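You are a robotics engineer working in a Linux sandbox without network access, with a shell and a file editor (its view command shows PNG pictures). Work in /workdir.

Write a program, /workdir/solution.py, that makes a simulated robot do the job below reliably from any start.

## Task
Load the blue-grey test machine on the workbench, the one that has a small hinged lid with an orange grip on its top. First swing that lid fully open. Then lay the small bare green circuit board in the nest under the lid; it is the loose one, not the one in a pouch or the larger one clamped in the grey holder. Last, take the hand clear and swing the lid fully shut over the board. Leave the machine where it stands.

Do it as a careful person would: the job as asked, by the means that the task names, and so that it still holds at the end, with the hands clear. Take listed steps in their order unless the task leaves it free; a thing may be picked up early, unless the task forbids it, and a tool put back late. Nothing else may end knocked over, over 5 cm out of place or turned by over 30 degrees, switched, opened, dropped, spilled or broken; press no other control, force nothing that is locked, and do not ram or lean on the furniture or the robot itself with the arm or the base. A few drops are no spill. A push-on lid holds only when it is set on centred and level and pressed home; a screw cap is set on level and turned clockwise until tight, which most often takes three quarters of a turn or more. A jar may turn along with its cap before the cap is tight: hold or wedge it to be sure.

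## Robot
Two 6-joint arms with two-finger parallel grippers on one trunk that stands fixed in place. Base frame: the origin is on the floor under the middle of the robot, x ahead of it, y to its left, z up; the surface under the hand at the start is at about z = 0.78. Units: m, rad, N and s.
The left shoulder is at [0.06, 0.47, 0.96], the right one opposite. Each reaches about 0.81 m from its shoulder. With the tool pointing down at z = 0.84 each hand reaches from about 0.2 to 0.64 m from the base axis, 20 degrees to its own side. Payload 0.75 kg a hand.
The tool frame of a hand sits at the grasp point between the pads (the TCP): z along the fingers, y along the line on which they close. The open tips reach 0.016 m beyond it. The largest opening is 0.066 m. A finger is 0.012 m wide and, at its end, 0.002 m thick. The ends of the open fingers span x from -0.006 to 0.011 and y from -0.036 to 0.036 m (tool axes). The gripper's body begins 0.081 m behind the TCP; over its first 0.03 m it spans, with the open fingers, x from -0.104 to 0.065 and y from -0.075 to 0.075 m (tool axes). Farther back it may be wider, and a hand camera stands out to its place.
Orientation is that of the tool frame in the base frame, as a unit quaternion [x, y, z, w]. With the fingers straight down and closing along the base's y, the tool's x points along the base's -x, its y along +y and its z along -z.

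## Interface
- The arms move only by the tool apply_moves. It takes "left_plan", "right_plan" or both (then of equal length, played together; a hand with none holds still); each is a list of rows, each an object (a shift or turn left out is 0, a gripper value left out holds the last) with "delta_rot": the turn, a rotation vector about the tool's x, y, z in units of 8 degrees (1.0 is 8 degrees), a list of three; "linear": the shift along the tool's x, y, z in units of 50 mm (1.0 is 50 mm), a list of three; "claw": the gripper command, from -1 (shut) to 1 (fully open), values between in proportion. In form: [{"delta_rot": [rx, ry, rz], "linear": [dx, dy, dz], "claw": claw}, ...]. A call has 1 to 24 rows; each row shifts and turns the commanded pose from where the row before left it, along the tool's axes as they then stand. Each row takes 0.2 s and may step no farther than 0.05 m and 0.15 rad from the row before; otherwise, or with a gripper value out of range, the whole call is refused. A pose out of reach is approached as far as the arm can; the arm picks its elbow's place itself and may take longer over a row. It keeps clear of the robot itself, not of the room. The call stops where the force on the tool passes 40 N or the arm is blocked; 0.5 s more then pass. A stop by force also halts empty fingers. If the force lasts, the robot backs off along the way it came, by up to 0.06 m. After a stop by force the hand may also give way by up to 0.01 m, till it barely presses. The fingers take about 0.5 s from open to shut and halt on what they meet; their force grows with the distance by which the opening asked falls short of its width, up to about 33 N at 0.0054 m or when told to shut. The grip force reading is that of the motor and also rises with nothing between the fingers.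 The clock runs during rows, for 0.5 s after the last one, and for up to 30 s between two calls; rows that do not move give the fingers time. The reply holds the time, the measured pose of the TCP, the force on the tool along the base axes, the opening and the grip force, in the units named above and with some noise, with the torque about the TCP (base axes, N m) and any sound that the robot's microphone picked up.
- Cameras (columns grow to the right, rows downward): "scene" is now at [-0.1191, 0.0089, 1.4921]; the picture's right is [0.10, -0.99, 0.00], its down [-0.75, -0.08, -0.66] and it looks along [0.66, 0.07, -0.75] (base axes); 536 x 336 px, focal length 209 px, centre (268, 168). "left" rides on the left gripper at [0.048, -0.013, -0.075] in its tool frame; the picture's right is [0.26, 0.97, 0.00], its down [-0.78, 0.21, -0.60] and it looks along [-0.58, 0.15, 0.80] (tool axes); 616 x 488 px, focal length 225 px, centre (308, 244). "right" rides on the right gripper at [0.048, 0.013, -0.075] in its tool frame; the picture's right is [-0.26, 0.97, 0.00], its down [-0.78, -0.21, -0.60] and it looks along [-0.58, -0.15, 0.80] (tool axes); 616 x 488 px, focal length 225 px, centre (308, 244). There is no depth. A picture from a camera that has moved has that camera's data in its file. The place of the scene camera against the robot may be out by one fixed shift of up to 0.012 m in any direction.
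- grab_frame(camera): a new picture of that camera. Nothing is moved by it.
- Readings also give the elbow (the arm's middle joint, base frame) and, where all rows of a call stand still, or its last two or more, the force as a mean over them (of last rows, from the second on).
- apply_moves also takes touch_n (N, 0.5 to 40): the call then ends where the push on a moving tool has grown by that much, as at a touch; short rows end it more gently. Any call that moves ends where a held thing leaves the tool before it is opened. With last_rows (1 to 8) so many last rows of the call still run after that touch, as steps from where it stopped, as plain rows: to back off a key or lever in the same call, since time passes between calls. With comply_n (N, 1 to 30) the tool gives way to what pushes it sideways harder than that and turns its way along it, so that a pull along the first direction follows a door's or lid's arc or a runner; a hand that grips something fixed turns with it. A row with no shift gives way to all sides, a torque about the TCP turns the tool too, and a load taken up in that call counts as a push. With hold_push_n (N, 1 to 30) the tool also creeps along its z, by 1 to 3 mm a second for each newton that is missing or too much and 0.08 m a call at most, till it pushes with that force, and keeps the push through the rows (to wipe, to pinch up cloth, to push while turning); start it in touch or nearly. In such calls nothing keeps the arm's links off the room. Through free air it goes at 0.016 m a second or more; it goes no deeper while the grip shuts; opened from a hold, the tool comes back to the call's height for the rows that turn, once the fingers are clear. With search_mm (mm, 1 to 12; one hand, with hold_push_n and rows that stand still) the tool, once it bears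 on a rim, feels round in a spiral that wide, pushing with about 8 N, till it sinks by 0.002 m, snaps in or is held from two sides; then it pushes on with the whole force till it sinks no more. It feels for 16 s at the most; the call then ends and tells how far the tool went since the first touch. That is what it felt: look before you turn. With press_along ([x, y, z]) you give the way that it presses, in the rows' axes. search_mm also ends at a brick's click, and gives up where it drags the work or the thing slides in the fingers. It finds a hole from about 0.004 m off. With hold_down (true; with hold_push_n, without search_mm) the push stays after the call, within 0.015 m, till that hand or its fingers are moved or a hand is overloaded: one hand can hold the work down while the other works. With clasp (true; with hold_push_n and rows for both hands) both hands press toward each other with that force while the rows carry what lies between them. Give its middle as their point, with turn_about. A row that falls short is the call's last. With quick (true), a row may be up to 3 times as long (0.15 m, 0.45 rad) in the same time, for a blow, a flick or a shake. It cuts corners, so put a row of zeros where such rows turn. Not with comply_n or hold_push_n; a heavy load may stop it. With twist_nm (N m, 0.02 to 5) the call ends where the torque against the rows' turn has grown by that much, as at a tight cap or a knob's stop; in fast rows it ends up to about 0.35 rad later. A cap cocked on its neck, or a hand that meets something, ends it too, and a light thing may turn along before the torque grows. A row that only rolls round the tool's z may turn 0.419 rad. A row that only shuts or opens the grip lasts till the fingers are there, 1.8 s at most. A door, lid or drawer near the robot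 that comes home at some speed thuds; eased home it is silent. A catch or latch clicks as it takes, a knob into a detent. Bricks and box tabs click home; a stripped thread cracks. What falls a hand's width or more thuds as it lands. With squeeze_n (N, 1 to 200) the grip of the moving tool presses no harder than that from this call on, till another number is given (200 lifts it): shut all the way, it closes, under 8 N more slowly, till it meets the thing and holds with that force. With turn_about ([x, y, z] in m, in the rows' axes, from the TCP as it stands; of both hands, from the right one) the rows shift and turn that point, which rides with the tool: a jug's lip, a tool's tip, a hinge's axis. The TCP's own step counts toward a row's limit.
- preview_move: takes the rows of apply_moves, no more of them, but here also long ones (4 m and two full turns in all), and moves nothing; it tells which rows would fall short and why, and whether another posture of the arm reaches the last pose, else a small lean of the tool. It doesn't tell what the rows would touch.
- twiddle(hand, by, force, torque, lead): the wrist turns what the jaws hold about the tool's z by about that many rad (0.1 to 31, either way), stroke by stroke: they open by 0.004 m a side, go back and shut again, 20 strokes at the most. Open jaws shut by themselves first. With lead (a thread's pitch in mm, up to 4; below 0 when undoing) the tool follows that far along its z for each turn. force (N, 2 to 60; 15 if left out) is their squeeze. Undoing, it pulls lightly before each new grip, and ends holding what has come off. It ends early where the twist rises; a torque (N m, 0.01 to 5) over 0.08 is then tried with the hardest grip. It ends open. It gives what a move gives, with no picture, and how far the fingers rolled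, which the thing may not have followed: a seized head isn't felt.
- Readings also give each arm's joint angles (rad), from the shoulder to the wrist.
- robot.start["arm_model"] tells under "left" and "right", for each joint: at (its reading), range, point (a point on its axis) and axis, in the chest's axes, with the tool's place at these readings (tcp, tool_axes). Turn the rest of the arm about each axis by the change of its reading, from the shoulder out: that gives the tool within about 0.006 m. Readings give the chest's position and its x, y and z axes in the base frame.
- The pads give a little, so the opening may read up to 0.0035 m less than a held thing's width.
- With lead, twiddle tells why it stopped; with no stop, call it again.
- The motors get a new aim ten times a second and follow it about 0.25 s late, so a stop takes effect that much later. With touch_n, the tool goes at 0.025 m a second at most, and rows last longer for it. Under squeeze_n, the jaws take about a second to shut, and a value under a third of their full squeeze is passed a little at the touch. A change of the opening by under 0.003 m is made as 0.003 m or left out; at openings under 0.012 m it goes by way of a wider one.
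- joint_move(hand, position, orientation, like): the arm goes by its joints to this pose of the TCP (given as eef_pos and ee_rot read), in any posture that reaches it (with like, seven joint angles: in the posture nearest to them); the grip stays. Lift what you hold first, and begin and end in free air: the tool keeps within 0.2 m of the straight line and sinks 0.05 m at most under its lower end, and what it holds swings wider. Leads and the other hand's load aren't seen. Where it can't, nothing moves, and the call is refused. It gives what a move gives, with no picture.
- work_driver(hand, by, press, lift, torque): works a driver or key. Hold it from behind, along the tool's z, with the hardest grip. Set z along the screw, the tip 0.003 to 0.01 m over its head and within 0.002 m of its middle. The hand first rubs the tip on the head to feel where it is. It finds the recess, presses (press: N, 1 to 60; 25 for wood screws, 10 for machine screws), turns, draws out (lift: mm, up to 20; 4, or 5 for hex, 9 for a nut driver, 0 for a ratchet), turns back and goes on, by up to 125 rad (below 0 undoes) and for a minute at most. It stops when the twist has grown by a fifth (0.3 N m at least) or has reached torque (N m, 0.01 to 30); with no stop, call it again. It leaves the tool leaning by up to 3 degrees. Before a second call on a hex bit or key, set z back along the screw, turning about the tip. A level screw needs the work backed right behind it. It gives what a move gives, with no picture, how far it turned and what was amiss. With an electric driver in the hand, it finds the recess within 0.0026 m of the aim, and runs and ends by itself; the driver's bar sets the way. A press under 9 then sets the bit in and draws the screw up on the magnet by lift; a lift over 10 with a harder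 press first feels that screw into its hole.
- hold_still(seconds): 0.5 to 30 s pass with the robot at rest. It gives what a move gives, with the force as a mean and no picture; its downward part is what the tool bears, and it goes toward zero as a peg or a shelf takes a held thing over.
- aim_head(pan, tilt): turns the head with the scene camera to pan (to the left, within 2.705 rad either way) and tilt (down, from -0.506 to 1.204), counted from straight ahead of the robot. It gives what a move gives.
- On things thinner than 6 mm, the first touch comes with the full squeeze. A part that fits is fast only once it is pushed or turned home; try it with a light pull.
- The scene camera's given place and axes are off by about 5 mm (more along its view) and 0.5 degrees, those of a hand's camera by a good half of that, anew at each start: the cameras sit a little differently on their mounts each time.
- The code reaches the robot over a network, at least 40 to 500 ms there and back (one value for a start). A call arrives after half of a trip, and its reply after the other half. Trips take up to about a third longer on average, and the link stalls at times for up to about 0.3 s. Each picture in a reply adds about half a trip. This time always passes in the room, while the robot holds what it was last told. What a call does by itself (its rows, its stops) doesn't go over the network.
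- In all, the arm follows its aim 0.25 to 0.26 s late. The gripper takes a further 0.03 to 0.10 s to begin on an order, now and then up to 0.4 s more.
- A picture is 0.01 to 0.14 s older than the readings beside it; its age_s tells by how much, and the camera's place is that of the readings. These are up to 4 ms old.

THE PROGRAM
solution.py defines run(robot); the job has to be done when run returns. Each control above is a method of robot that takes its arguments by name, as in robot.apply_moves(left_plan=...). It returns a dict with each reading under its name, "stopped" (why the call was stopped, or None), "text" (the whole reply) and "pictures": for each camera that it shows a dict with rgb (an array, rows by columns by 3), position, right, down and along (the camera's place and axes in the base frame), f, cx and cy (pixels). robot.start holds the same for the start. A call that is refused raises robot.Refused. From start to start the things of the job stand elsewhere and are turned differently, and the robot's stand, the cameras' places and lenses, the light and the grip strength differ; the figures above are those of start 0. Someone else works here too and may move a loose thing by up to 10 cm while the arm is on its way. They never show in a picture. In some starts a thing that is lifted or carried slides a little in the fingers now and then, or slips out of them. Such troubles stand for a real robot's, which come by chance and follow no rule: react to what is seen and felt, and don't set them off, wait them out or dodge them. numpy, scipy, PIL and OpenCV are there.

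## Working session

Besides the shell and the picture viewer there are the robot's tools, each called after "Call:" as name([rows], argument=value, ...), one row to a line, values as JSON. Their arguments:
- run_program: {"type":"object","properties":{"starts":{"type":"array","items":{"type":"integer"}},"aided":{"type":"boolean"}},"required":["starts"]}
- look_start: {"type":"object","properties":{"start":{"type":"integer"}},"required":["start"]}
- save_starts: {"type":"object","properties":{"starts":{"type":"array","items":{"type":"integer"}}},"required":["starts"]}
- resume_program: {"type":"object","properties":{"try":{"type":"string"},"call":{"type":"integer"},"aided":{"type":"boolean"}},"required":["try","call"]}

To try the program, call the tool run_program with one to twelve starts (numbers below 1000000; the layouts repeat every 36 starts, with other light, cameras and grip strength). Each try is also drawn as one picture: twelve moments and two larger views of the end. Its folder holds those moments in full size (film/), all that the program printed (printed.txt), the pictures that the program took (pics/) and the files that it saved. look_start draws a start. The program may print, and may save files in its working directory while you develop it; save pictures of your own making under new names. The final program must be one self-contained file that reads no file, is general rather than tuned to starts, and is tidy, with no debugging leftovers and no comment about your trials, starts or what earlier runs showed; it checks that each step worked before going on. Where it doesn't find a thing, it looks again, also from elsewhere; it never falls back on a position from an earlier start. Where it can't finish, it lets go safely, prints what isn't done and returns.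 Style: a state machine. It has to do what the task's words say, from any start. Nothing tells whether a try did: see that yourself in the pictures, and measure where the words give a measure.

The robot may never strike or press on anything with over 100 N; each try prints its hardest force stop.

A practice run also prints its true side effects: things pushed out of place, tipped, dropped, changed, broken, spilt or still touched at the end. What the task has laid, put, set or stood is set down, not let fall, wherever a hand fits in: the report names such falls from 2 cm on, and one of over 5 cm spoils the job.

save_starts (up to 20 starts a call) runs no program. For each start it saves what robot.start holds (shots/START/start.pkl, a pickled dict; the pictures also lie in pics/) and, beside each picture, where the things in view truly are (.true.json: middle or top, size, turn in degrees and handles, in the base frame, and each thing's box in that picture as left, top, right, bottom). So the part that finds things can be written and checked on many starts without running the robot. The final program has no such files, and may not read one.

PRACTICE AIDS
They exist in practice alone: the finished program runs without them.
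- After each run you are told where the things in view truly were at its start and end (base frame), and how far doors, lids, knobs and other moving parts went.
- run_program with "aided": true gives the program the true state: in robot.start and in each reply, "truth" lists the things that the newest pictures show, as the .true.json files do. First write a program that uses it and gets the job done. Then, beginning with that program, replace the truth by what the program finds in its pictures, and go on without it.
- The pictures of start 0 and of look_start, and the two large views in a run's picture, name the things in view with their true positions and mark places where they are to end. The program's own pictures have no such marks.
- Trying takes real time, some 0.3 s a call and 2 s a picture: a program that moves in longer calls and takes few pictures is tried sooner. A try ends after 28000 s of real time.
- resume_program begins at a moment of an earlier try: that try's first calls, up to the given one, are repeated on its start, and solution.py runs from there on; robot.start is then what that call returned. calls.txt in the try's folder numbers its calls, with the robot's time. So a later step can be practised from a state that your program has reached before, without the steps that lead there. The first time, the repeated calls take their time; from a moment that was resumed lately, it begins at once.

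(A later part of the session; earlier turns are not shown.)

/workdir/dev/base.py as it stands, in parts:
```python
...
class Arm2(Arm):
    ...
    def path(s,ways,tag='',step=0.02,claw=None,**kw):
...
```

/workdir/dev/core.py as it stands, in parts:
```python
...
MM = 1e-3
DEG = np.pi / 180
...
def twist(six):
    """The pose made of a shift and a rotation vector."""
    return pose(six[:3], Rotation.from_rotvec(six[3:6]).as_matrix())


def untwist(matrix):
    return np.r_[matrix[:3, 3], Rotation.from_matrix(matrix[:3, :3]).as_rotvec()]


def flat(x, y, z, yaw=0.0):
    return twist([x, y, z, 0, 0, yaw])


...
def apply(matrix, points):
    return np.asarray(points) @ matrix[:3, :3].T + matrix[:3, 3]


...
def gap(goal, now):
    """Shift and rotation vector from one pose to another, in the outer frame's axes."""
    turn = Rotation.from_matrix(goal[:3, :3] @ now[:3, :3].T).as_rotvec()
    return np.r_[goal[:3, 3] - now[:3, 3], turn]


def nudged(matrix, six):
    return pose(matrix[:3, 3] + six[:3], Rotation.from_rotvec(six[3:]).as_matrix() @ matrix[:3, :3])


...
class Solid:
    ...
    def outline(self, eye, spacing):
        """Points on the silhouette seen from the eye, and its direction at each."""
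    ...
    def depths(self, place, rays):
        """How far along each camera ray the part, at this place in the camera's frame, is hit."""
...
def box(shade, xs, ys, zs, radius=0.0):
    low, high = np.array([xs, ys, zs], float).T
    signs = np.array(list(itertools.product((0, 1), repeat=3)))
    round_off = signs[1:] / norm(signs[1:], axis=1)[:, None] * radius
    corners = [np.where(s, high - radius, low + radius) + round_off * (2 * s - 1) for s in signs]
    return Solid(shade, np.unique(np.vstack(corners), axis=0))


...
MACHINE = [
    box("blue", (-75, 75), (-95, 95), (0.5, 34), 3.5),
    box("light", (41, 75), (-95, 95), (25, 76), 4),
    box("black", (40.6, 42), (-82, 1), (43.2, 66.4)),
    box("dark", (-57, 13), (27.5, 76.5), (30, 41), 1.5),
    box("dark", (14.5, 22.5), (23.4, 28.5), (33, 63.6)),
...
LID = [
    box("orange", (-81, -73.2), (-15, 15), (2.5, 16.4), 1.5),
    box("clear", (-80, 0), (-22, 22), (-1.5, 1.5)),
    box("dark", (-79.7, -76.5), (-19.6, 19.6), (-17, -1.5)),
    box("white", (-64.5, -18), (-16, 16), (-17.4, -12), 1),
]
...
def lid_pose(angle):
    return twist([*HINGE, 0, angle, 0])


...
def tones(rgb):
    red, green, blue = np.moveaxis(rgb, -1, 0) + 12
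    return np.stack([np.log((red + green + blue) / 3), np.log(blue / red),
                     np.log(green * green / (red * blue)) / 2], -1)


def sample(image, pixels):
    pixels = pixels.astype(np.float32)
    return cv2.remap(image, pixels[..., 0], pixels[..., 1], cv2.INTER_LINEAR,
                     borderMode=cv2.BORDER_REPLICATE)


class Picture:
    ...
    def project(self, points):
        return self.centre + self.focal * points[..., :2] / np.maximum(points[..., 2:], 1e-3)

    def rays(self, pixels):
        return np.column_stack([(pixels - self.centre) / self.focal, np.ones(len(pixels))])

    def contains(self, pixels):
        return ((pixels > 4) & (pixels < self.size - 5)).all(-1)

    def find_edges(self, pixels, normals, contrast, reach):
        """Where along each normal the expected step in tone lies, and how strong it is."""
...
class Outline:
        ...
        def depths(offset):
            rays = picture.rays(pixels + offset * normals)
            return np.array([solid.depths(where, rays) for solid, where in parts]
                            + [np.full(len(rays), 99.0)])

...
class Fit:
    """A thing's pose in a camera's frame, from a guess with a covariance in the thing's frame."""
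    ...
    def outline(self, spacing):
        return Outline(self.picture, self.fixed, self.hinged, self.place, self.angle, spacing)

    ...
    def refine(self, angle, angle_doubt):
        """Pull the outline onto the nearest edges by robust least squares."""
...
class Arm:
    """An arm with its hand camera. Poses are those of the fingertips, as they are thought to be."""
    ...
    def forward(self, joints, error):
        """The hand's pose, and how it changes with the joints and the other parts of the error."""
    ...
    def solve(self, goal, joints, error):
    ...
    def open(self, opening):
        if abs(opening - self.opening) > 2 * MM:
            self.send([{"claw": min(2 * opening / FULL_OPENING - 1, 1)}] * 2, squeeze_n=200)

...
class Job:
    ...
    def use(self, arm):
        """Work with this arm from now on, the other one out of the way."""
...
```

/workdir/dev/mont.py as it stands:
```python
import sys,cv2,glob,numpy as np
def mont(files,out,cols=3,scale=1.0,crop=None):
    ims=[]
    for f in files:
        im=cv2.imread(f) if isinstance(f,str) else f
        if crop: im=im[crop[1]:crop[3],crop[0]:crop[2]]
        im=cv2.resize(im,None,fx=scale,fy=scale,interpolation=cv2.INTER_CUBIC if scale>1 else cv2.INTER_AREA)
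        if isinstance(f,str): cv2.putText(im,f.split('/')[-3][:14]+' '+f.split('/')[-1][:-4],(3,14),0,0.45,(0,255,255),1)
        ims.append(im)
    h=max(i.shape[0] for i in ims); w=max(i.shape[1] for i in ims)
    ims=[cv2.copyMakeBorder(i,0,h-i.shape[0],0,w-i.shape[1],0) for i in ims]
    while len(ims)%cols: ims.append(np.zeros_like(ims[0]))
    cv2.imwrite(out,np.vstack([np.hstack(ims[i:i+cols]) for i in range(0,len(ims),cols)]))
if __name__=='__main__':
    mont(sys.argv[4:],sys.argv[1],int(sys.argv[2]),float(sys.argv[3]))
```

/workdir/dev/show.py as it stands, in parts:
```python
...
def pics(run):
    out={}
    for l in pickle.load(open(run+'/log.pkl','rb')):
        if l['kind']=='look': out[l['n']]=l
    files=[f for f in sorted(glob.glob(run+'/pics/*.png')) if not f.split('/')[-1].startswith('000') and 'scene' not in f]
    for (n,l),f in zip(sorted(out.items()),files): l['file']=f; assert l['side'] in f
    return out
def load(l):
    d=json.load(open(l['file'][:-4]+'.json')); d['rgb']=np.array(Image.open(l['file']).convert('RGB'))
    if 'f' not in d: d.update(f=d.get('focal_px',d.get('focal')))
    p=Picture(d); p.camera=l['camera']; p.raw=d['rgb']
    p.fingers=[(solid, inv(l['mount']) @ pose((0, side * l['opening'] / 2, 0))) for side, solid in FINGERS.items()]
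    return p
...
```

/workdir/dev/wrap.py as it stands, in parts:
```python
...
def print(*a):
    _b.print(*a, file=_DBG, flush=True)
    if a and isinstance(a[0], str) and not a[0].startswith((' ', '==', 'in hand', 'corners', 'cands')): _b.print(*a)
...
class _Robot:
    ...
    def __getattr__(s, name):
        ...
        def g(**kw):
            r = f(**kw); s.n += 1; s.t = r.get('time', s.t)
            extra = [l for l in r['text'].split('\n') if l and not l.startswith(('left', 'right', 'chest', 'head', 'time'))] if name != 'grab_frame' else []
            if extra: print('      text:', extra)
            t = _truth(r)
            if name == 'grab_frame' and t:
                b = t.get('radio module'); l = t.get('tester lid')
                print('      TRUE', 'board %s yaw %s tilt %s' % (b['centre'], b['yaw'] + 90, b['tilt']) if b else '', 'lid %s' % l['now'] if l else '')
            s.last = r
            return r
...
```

```bash
cd /workdir; cat > dev/cal.py <<'E'
import sys,pickle; sys.path.insert(0,'dev')
from core import *
from scipy.optimize import least_squares
np.set_printoptions(precision=1,suppress=True,linewidth=200)
class R: pass
def mm(v): return np.r_[v[...,:3]*1000,v[...,3:]/DEG]
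for run,st,M in (('012_start5',5,flat(.43,.05,.78)),('012_start0',0,flat(.43,-.05,.78))):
    r=R(); r.start=pickle.load(open(f'shots/{st}/start.pkl','rb')); log=pickle.load(open(f'runs/{run}/log.pkl','rb'))
    looks={l['n']:l for l in log if l['kind']=='look'}
    for side in ('left','right'):
        arm=Arm(r,side); D=[]; seen=set()
        mount=[l for l in looks.values() if l['side']==side][-1]['mount']
        for f in log:
            if f['kind']=='fit' and f['side']==side and f['share']>0.6 and f['count']>150 and f['n'] not in seen:
                seen.add(f['n']); l=looks[f['n']]; true=M@inv(f['place'])@inv(mount); D.append((l['joints'],l['read'],true))
        print(run,side,len(D))
        if run=='012_start5' and side=='left':
            for q,rd,t in D: print('  q',q/DEG,'base',mm(gap(t,rd)),'tool',mm(untwist(inv(rd)@t)))
        W=np.r_[[1/MM]*3,[1/(0.3*DEG)]*3]
        for name,idx in (('joints',range(6)),('tool',range(12,18)),('j+base',range(12)),('j+tool',[*range(6),*range(12,18)]),('base+tool',range(6,18)),('all',range(18))):
            idx=list(idx)
            def res(x):
                e=np.zeros(18); e[idx]=x
                return np.concatenate([gap(t,twist(e[6:12]*0)@nudged(arm.forward(q+e[:6],np.zeros(18))[0]@twist(e[12:]),e[6:12]))*W for q,rd,t in D]+[x*10])
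            s=least_squares(res,np.zeros(len(idx))); e=np.zeros(18); e[idx]=s.x
            print(f'   {name:10s} rms',mm(np.sqrt((s.fun[:6*len(D)].reshape(-1,6)**2).mean(0))/W).round(2),'j',e[:6]/DEG,'b',mm(e[6:12]),'t',mm(e[12:]))
E
python3 dev/cal.py
```

```text
012_start5 left 15
  q [ 54.5  21.6  84.  -13.2  66.   58.7] base [-7.6 -6.9  2.5 -5.6  2.   7.7] tool [ 6.6 -7.  -4.4  3.5  2.  -8.9]
  q [ 58.4  31.   66.  -17.   78.   53.6] base [-8.5 -7.  -0.3 -5.8  1.6  7. ] tool [ 7.2 -7.9 -2.7  3.7  1.7 -8.3]
  q [55.4 26.3 74.  -9.5 67.5 15.1] base [-7.8 -6.5  3.2 -5.8  2.3  7.5] tool [ 0.3 -9.7 -4.5  3.8 -1.4 -8.9]
  q [ 49.2  29.8  67.7   2.4  71.1 -29.5] base [-6.3 -6.7  4.8 -5.1  2.3  7.8] tool [-6.1 -7.3 -4.1  1.7 -4.  -8.6]
  q [ 46.   44.8  40.3   5.1  92.6 -66.1] base [-7.8 -6.4  3.7 -4.2  1.3  7.6] tool [-9.2 -4.8 -2.8 -1.2 -4.4 -7.5]
  q [55.  39.6 49.3 -8.9 94.2 77.2] base [-6.4 -6.4  1.3 -5.   1.5  7.1] tool [ 8.  -3.3 -2.7  3.1  3.9 -7.3]
  q [ 51.6  44.1  41.1  -4.4  97.9 104.4] base [-6.8 -5.4  1.  -4.7  0.9  7.2] tool [ 8.3  2.2 -1.7  1.5  4.5 -7.2]
  q [53.3 40.5 56.7 -3.9 85.8 45.9] base [-7.2 -7.9  1.3 -4.4  0.9  7.9] tool [ 6.1 -8.7 -2.1  4.3  1.  -7.9]
  q [ 65.1  27.5  86.6 -41.6  57.5  77.2] base [-10.6  -2.7  -3.6  -7.3   2.9   6.5] tool [10.1 -4.2 -3.7  2.3  2.8 -9.6]
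  q [ 68.6  26.   88.2 -27.8  62.3  72.3] base [-12.9  -5.   -4.1  -6.2   1.8   7.3] tool [12.5 -7.  -2.   2.9  1.9 -9.2]
  q [55.3 25.1 92.  -3.  65.5 17.9] base [-9.2 -8.2  1.6 -4.5  1.2  9.2] tool [  2.1 -12.1  -2.2   4.5  -1.3  -9.1]
  q [ 41.5  19.3  97.8  -4.1  65.2 -35.8] base [-6.3 -6.5  0.5 -4.7  0.1  8.9] tool [-5.2 -7.4 -1.1  1.7 -4.3 -8.9]
  q [ 35.2  25.5  87.9  -3.4  69.2 -62.1] base [-7.1 -5.   0.7 -4.6 -0.8  9.1] tool [-5.9 -6.3 -1.  -0.9 -4.6 -9.1]
  q [ 34.4  -1.  120.    1.7  54.5 -35.9] base [-4.4 -4.9  1.  -5.2  0.2  9.1] tool [-3.1 -5.8 -1.   1.1 -4.4 -9.4]
  q [ 55.   22.9  78.4 -16.7  74.1  51. ] base [-8.9 -7.2  0.7 -5.8  1.5  7.4] tool [ 7.2 -8.1 -3.8  3.7  1.7 -8.6]
   joints     rms [1.4 2.2 1.3 0.3 0.4 0.2] j [-0.4 -1.7  2.5  3.6 -3.2  7.2] b [0. 0. 0. 0. 0. 0.] t [0. 0. 0. 0. 0. 0.]
   tool       rms [5.  5.2 2.1 2.8 2.4 0.7] j [0. 0. 0. 0. 0. 0.] b [0. 0. 0. 0. 0. 0.] t [ 2.6 -6.5 -2.6  2.4 -0.3 -8.6]
   j+base     rms [0.9 0.7 0.8 0.2 0.3 0.1] j [-1.1 -0.3 -0.1  3.3 -2.5  5.5] b [-11.6   2.2  -1.3  -0.3   0.4   0.9] t [0. 0. 0. 0. 0. 0.]
   j+tool     rms [1.5 2.  1.4 0.3 0.3 0.2] j [-0.5 -1.8  2.1  3.8 -2.8  3.5] b [0. 0. 0. 0. 0. 0.] t [ 1.1 -0.8  2.4 -0.1 -0.1 -3.5]
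   base+tool  rms [1.4 1.4 2.  0.3 0.6 0.8] j [0. 0. 0. 0. 0. 0.] b [-6.7 -6.  -7.3 -5.   1.1  2.3] t [-0.3  0.1 -8.5 -0.6  0.5 -5.5]
   all        rms [0.7 0.6 0.9 0.2 0.3 0.1] j [-0.8 -0.3 -0.   3.4 -2.5  2.9] b [-9.5  4.9 -0.6 -0.3  0.5  1. ] t [-0.5 -1.1  0.4 -0.2  0.  -2.9]
012_start5 right 16
   joints     rms [0.6 1.2 1.  0.5 0.3 0.2] j [ 0.4  0.9 -1.4 -2.9  2.1  1. ] b [0. 0. 0. 0. 0. 0.] t [0. 0. 0. 0. 0. 0.]
   tool       rms [3.3 4.3 2.1 2.3 1.8 0.6] j [0. 0. 0. 0. 0. 0.] b [0. 0. 0. 0. 0. 0.] t [-1.1 -4.1  0.7  1.5  0.3  0.1]
   j+base     rms [0.4 0.7 0.9 0.4 0.2 0.1] j [ 0.8  0.1  0.1 -3.1  1.1  2.1] b [ 3.9  0.2  0.8 -0.3  0.4  0.6] t [0. 0. 0. 0. 0. 0.]
   j+tool     rms [0.6 0.9 1.  0.2 0.2 0.1] j [ 0.5  0.8 -0.9 -3.2  1.6  0.6] b [0. 0. 0. 0. 0. 0.] t [-0.9 -0.2 -2.  -0.4  0.5  0.6]
   base+tool  rms [0.7 1.2 2.  0.3 0.4 0.7] j [0. 0. 0. 0. 0. 0.] b [ 3.8 -6.1  2.7 -3.4 -1.7  1. ] t [-0.5  0.7  3.4 -0.8  0.1  1.6]
   all        rms [0.3 0.6 0.9 0.2 0.2 0.1] j [ 0.7  0.3  0.1 -3.1  1.2  0.6] b [ 2.8  1.4  3.4 -0.1 -0.  -0.3] t [-0.  -0.6  1.  -0.4  0.4  0.6]
012_start0 left 15
   joints     rms [1.  2.2 1.3 0.4 0.6 0.2] j [-1.4 -0.1 -0.4  2.4  1.8  3.9] b [0. 0. 0. 0. 0. 0.] t [0. 0. 0. 0. 0. 0.]
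   tool       rms [4.3 4.1 1.9 1.6 1.5 0.5] j [0. 0. 0. 0. 0. 0.] b [0. 0. 0. 0. 0. 0.] t [ 1.3  4.2 -1.2  0.1  1.9 -5.8]
   j+base     rms [0.8 1.3 1.1 0.4 0.5 0.3] j [-0.7 -1.2  1.8  2.1  0.2  3.7] b [6.3 0.6 0.7 0.5 0.7 1.1] t [0. 0. 0. 0. 0. 0.]
   j+tool     rms [0.9 1.6 1.3 0.5 0.3 0.2] j [-1.5 -0.2  0.1  2.5  1.1  1.9] b [0. 0. 0. 0. 0. 0.] t [ 0.5 -1.3 -1.9 -0.4  0.4 -1.9]
   base+tool  rms [1.  1.5 2.  0.3 0.4 0.4] j [0. 0. 0. 0. 0. 0.] b [ 2.   7.3  7.2 -0.3  3.1  1.6] t [ 1.5 -1.3  5.7 -0.8  0.  -4.1]
   all        rms [0.7 0.8 1.  0.3 0.3 0.2] j [-0.3 -1.2  1.7  2.1  0.6  2.5] b [11.2  2.1  2.4 -0.1  0.6  0.2] t [ 1.6 -1.3  2.  -0.7  0.1 -2.5]
012_start0 right 16
   joints     rms [1.4 2.5 1.8 0.5 0.3 0.2] j [-0.3 -1.7  1.9  2.8 -2.3 -1.1] b [0. 0. 0. 0. 0. 0.] t [0. 0. 0. 0. 0. 0.]
   tool       rms [4.  3.7 1.7 2.3 1.9 0.5] j [0. 0. 0. 0. 0. 0.] b [0. 0. 0. 0. 0. 0.] t [ 2.   3.8 -4.7 -2.  -0.1  0.1]
   j+base     rms [0.6 0.7 1.3 0.3 0.3 0.1] j [-0.7 -0.6 -0.7  1.7 -1.8 -1.4] b [-11.9  -3.4  -5.1   0.2   1.6  -0.1] t [0. 0. 0. 0. 0. 0.]
   j+tool     rms [1.4 2.  1.9 0.3 0.3 0.2] j [-0.3 -1.9  1.4  2.6 -1.8 -0.5] b [0. 0. 0. 0. 0. 0.] t [ 2.   0.5  3.9 -0.3  0.4 -0.5]
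   base+tool  rms [1.2 1.4 1.5 0.3 0.5 0.4] j [0. 0. 0. 0. 0. 0.] b [-5.1  4.7 -0.6  3.9  0.4 -1. ] t [ 0.7 -0.6 -4.5  0.2  0.9 -1.5]
   all        rms [0.5 0.6 1.2 0.2 0.3 0.1] j [-0.5 -0.5 -0.7  1.7 -1.6 -0.9] b [-10.4  -4.1  -1.6   0.6   1.1  -0.7] t [ 0.3  0.3  2.1 -0.1  0.4 -0.9]
```

```bash
cd /workdir
cat > dev/col.py <<'E'
import sys,glob; sys.path.insert(0,'dev')
from show import *
np.set_printoptions(precision=2,suppress=True,linewidth=200)
import matplotlib; matplotlib.use('Agg'); import matplotlib.pyplot as plt
S={k:[] for k in('board','wood','label','clock','nestb','nest')}
def patch(p,B,xs,ys):
    g=np.array([(x,y,0.0016) for x in xs for y in ys]); px=p.project(apply(inv(p.camera)@B,g))
    if not p.contains(px).all(): return None
    r=p.rays(px)
    if min(s.depths(w,r).min() for s,w in p.fingers)<1: return None
    return tones(sample(p.rgb,px[None]))[0]
for run in glob.glob('runs/011*')+glob.glob('runs/010*'):
    P=pics(run); log=pickle.load(open(run+'/log.pkl','rb'))
    for f in log:
        if f['kind']=='fit' and not f['machine'] and f['share']>0.44:
            p=load(P[f['n']]); B=p.camera@f['place']; t=P[f['n']]['truth'].get('radio module')
            isb=norm(B[:2,3]-t['centre'][:2])<0.02
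            a=patch(p,B,np.linspace(-.017,.017,9),[-.0095,.0095]) if isb else patch(p,B,np.linspace(-.012,.012,9),[-.004,.004])
            w=patch(p,B,np.linspace(-.02,.02,9),[-.014,.014])
            if a is None or w is None: continue
            if isb and B[2,3]<0.79: S['board'].append(np.median(a,0)); S['wood'].append(np.median(w,0))
            elif isb: S['nestb'].append(np.median(a,0)); S['nest'].append(np.median(w,0))
            else: S['label'].append(np.median(a,0))
            c=P[f['n']]['truth'].get('clock module'); C=flat(*(np.array(c['centre'][:2])+B[:2,3]-t['centre'][:2]),.78,(c['yaw']+90)*DEG)
            if isb and B[2,3]<0.79:
                a=patch(p,C,np.linspace(-.012,.012,9),[-.009,.009])
                if a is not None: S['clock'].append(np.median(a,0))
plt.figure(figsize=(8,6))
for k,v in S.items():
    if v: v=np.array(v); plt.plot(v[:,1],v[:,2],'o',label=k,ms=4)
for a,b in zip(S['board'],S['wood']): plt.plot([a[1],b[1]],[a[2],b[2]],'k-',lw=0.2)
plt.legend(); plt.grid(); plt.xlabel('log B/R'); plt.ylabel('green'); plt.savefig('v/col.png',dpi=90)
E
python3 dev/col.py
```

```text
Traceback (most recent call last):
  File "/workdir/dev/col.py", line 4, in <module>
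    import matplotlib; matplotlib.use('Agg'); import matplotlib.pyplot as plt
    ^^^^^^^^^^^^^^^^^
ModuleNotFoundError: No module named 'matplotlib'
```

View /workdir/v/col.png

```text
The path /workdir/v/col.png does not exist. Please provide a valid path.
```

```bash
cd /workdir; python3 - <<'E'
s=open('dev/col.py').read()
s=s.replace("import matplotlib; matplotlib.use('Agg'); import matplotlib.pyplot as plt\n","")
s=s[:s.index("plt.figure")]+'''
im=np.full((520,800,3),255,np.uint8); X=lambda v:(int(450+v[1]*250),int(400-v[2]*400))
for g in np.arange(-1.5,1.6,0.5): cv2.line(im,X((0,g,-1)),X((0,g,2)),(200,200,200)); cv2.putText(im,f'{g:.1f}',X((0,g,-.27)),0,0.4,0)
for g in np.arange(-.2,1,0.2): cv2.line(im,X((0,-2,g)),X((0,2,g)),(200,200,200)); cv2.putText(im,f'{g:.1f}',X((0,-1.75,g)),0,0.4,0)
for a,b in zip(S['board']+S['nestb'],S['wood']+S['nest']): cv2.line(im,X(a),X(b),(190,190,190))
for i,((k,v),c) in enumerate(zip(S.items(),[(0,160,0),(40,100,170),(0,200,230),(255,0,0),(160,220,0),(0,0,0)])):
    cv2.putText(im,k,(720,20+20*i),0,0.5,c)
    for a in v: cv2.circle(im,X(a),3,c,-1)
cv2.imwrite('v/col.png',im)
'''
open('dev/col.py','w').write(s)
E
python3 dev/col.py
```

```text
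(no output)
```

View /workdir/v/col.png

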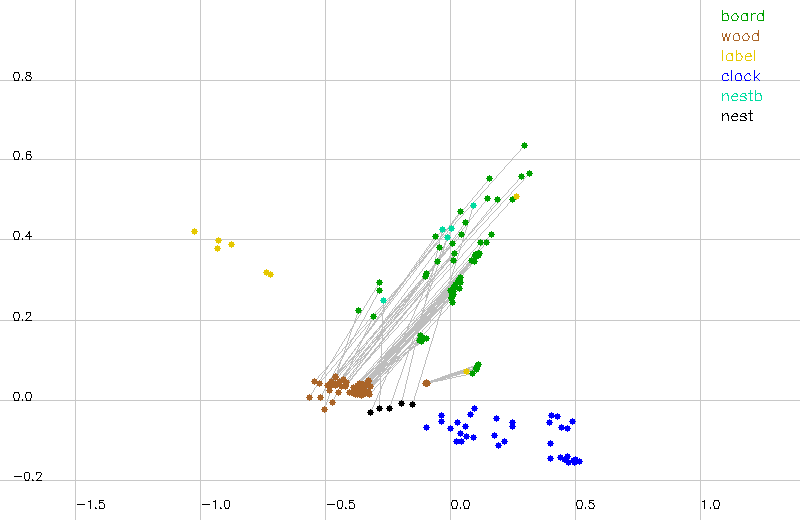

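```bash
cd /workdir; cat > dev/parts.py <<'E'
import sys,glob,collections; sys.path.insert(0,'dev')
from show import *
S=collections.defaultdict(list); A=[]
for run in sum([glob.glob('runs/'+a+'*') for a in sys.argv[1:]],[]):
    P=pics(run); log=pickle.load(open(run+'/log.pkl','rb')); seen=set()
    for f in log:
        if f['kind']=='fit' and f['machine'] and f['share']>0.5 and f['count']>100 and f['n'] in P and f['n'] not in seen:
            seen.add(f['n']); p=load(P[f['n']]); t=P[f['n']]['truth'].get('tester lid')
            f=Fit(p,MACHINE,f['place'],np.diag(np.square([1*MM]*3+[.3*DEG]*3)),LID,f['angle'],2*DEG)
            if t: A.append((t['now'],f.angle/DEG-t['now'],f.share,norm((f.place@lid_pose(0))[:3,3])))
            o=f.outline(3*MM); e,s=p.find_edges(o.pixels,o.normals,o.contrast,2.5); m=((e-o.pixels)*o.normals).sum(1)
            for i in range(len(m)): S[(f.angle>0.8,o.owner[i],tuple(o.contrast[i]))].append((m[i],s[i]))
for k in sorted(S):
    v=np.array(S[k]); g=v[:,1]>0.12
    if len(v)>150: print('open' if k[0] else 'shut',k[1],(MACHINE+LID)[k[1]].shade,np.array(k[2]),len(v),f'strong {g.mean():.2f} ok {(g&(abs(v[:,0])<1.2)).mean():.2f} med {np.median(v[g,0]) if g.any() else 0:.2f} mad {np.median(abs(v[g,0])) if g.any() else 0:.2f}')
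A=np.array(A)
for m in (A[:,0]<5,A[:,0]>80): print('angle err',A[m,1].mean().round(2),A[m,1].std().round(2),'share',np.percentile(A[m,2],[0,10,50]).round(2),m.sum())
E
python3 dev/parts.py 010 011; python3 dev/show.py 011_start0 24 28; 
```

```text
shut 0 blue [0. 1. 0.] 3578 strong 0.85 ok 0.82 med -0.05 mad 0.25
shut 1 light [0.  1.3 0. ] 1586 strong 0.96 ok 0.91 med 0.03 mad 0.21
shut 2 black [-0.5  0.   0. ] 258 strong 1.00 ok 0.97 med 0.53 mad 0.53
shut 3 dark [-0.6 -0.8  0. ] 634 strong 0.91 ok 0.69 med 0.20 mad 0.74
shut 4 dark [-0.7  0.   0. ] 196 strong 0.69 ok 0.64 med 0.31 mad 0.39
shut 4 dark [-0.6 -0.8  0. ] 237 strong 1.00 ok 1.00 med -0.30 mad 0.32
shut 5 dark [-0.7  0.   0. ] 195 strong 0.79 ok 0.69 med 0.57 mad 0.64
shut 5 dark [-0.6 -0.8  0. ] 204 strong 0.88 ok 0.74 med 0.76 mad 0.76
shut 6 dark [-0.6 -0.8  0. ] 375 strong 0.99 ok 0.94 med 0.13 mad 0.38
shut 10 black [-0.5  0.   0. ] 513 strong 0.96 ok 0.92 med -0.21 mad 0.28
shut 11 black [-0.5  0.   0. ] 403 strong 0.83 ok 0.76 med -0.16 mad 0.25
shut 12 orange [ 0.  -0.6  0. ] 896 strong 0.99 ok 0.90 med -0.18 mad 0.28
shut 14 dark [-0.6 -0.8  0. ] 279 strong 0.97 ok 0.97 med -0.13 mad 0.22
open 0 blue [0. 1. 0.] 4869 strong 0.89 ok 0.85 med -0.07 mad 0.18
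open 1 light [0.  1.3 0. ] 2030 strong 0.83 ok 0.73 med 0.04 mad 0.33
open 2 black [-0.5  0.   0. ] 771 strong 1.00 ok 0.96 med 0.04 mad 0.16
open 3 dark [-0.6 -0.8  0. ] 2261 strong 0.69 ok 0.36 med -1.03 mad 1.14
open 4 dark [-0.7  0.   0. ] 290 strong 0.87 ok 0.77 med 0.08 mad 0.20
open 4 dark [-0.6 -0.8  0. ] 494 strong 0.90 ok 0.87 med 0.04 mad 0.27
open 5 dark [-0.7  0.   0. ] 299 strong 0.91 ok 0.65 med -0.01 mad 0.68
open 5 dark [-0.6 -0.8  0. ] 454 strong 0.96 ok 0.56 med 0.19 mad 0.94
open 6 dark [-0.6 -0.8  0. ] 602 strong 0.91 ok 0.81 med 0.18 mad 0.45
open 10 black [-0.5  0.   0. ] 611 strong 0.94 ok 0.88 med -0.09 mad 0.22
open 11 black [-0.5  0.   0. ] 495 strong 0.89 ok 0.83 med -0.19 mad 0.30
open 12 orange [ 0.  -0.6  0. ] 487 strong 0.63 ok 0.44 med 0.17 mad 0.76
open 14 dark [-0.5  0.   0. ] 821 strong 0.96 ok 0.90 med -0.03 mad 0.17
open 14 dark [-0.5  0.5  0. ] 332 strong 0.98 ok 0.94 med 0.02 mad 0.16
angle err 0.01 0.43 share [0.71 0.74 0.86] 26
angle err 0.73 0.84 share [0.56 0.61 0.75] 53
```

View /workdir/v/fit.png

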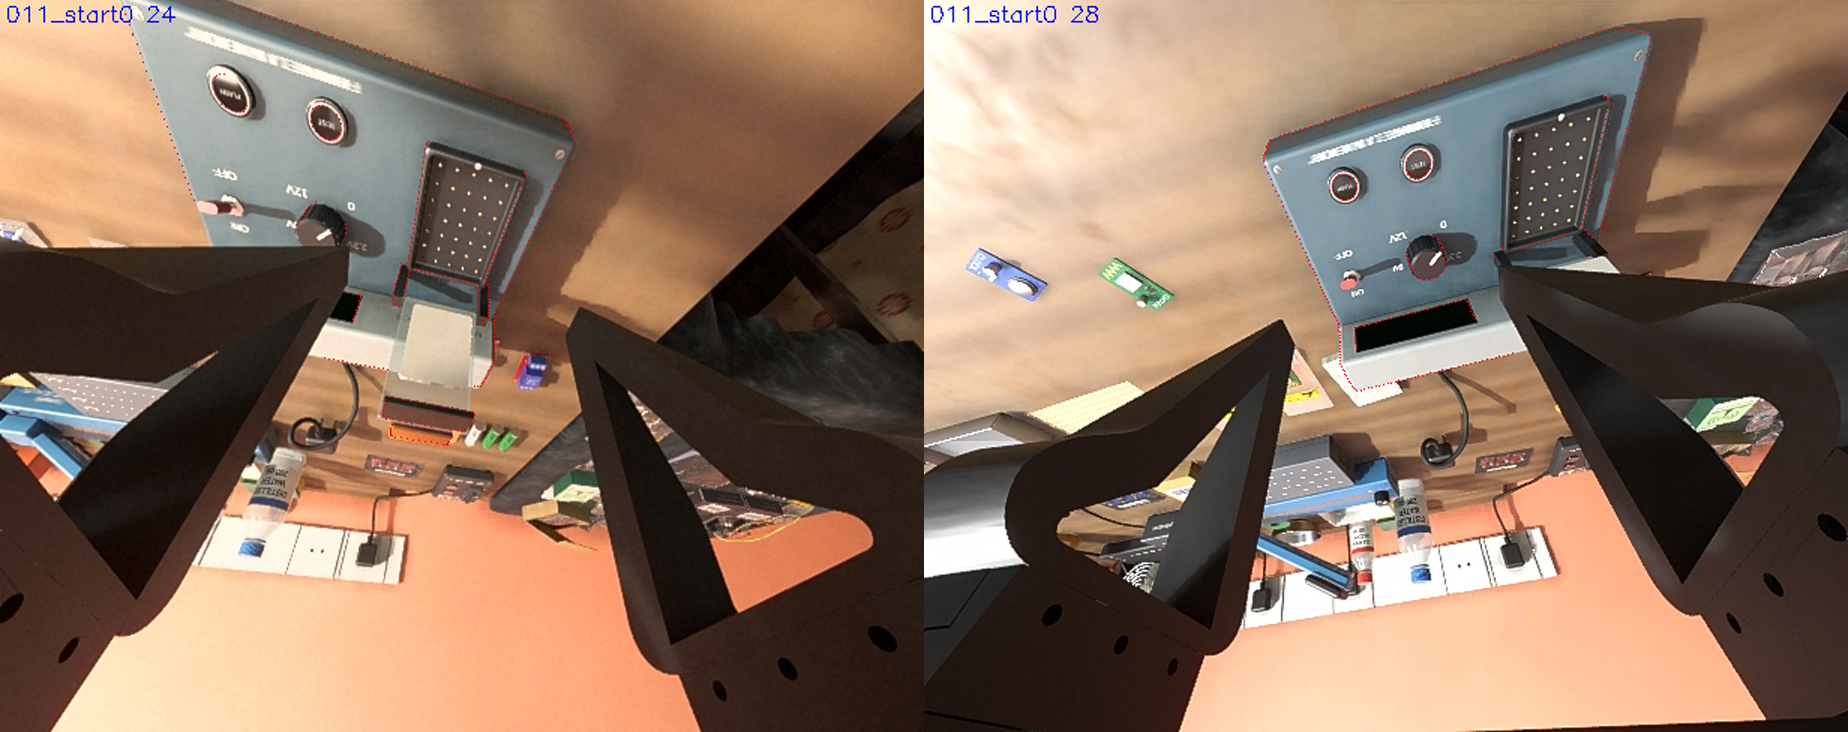

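```bash
cd /workdir; cat > dev/geo2.py <<'E'
import sys,glob,collections; sys.path.insert(0,'dev')
from show import *
np.set_printoptions(precision=1,suppress=True,linewidth=200)
D=[]
for run in sum([glob.glob('runs/'+a+'*') for a in sys.argv[1:]],[]):
    P=pics(run); log=pickle.load(open(run+'/log.pkl','rb')); seen=set()
    for f in log:
        if f['kind']=='fit' and f['machine'] and f['share']>0.55 and f['count']>200 and f['n'] in P and f['n'] not in seen:
            seen.add(f['n']); t=P[f['n']]['truth'].get('tester lid')
            if t and abs(t['now']*DEG-f['angle'])<4*DEG: D.append([load(P[f['n']]),f['place'],t['now']*DEG])
print(len(D))
parts=MACHINE+LID; nm=len(MACHINE)
B={i:[np.array([parts[i].corners.min(0),parts[i].corners.max(0)]).T*1000,r] for i,r in {0:3.5,1:4,2:0,3:1.5,4:0,5:0,nm:1.5,nm+2:0}.items()}
B[3][1]=2
for it in range(4):
    for i,(b,r) in B.items(): parts[i]=box(parts[i].shade,*b,r)
    rows=collections.defaultdict(list); sh=[]
    for d in D:
        p,pl,a=d; f=Fit.__new__(Fit); f.picture,f.fixed,f.hinged,f.guess,f.place,f.angle,f.spacing=p,parts[:nm],parts[nm:],pl,pl,a,3*MM
        f.doubt=np.diag(np.square([2*MM]*3+[.6*DEG]*3)); f.refine(a,1e-4); d[1]=f.place; sh.append(f.share)
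        o=f.outline(3*MM); e,s=p.find_edges(o.pixels,o.normals,o.contrast,3.5); m=((e-o.pixels)*o.normals).sum(1)
        for i,(b,r) in B.items():
            k=(o.owner==i)&(s>0.12); W=f.place@(lid_pose(a) if i>=nm else np.eye(4)); X=o.points[k]; J=np.zeros((k.sum(),3,2))
            for ax in range(3):
                g=((p.project(apply(W,X+np.eye(3)[ax]*MM))-p.project(apply(W,X)))*o.normals[k]).sum(1)
                t=(X[:,ax]*1000-b[ax,0])/(b[ax,1]-b[ax,0]); J[:,ax,0]=g*(1-t); J[:,ax,1]=g*t
            rows[i].append(np.c_[J.reshape(-1,6),m[k]])
    print('share',np.percentile(sh,[0,10,50])*100)
    for i in B:
        A=np.vstack(rows[i]); J,m=A[:,:6],A[:,6]; x=np.zeros(6)
        for _ in range(10):
            w=1/(1+((m-J@x)/0.7)**2)**1.5; x=np.linalg.solve(J.T@(w[:,None]*J)+np.eye(6)*len(m)*0.004,J.T@(w*m))
        if i>1: B[i][0]=B[i][0]+x.reshape(3,2)
        if it==3: print(i,parts[i].shade,B[i][0].ravel(),'step',x,len(m),(abs(m)<1.2).mean().round(2))
E
python3 dev/geo2.py 010 011 012
```

```text
130
share [58.4 70.3 82.8]
share [60.7 72.7 84.9]
share [60.3 73.7 85. ]
share [59.9 74.4 85.2]
0 blue [-75.   75.  -95.   95.    0.5  34. ] step [-0.   0.   0.  -0.   0.2 -0.1] 13047 0.95
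1 light [ 41.  75. -95.  95.  25.  76.] step [ 0.2  0.1 -0.2 -0.2 -0.   0. ] 7274 0.94
2 black [ 40.8  41.9 -81.7   1.7  43.   67.5] step [ 0.1 -0.1  0.   0.1 -0.   0.1] 3258 1.0
3 dark [-58.   11.4  28.8  75.8  30.   40.8] step [-0.1 -0.1  0.1 -0.1 -0.   0.1] 2522 0.81
4 dark [15.1 23.  23.6 28.9 34.1 64. ] step [ 0.1  0.   0.1  0.1 -0.  -0. ] 2285 0.91
5 dark [15.1 23.2 77.  81.5 33.9 63.5] step [ 0.1  0.   0.1  0.1  0.1 -0. ] 1900 0.88
12 orange [-81.2 -73.2 -14.6  15.    2.9  16.2] step [-0. -0.  0.  0.  0. -0.] 3106 0.93
14 dark [-79.7 -76.4 -19.8  19.9 -16.7  -1.9] step [-0.   0.1  0.   0.1  0.1 -0. ] 1525 0.95
```

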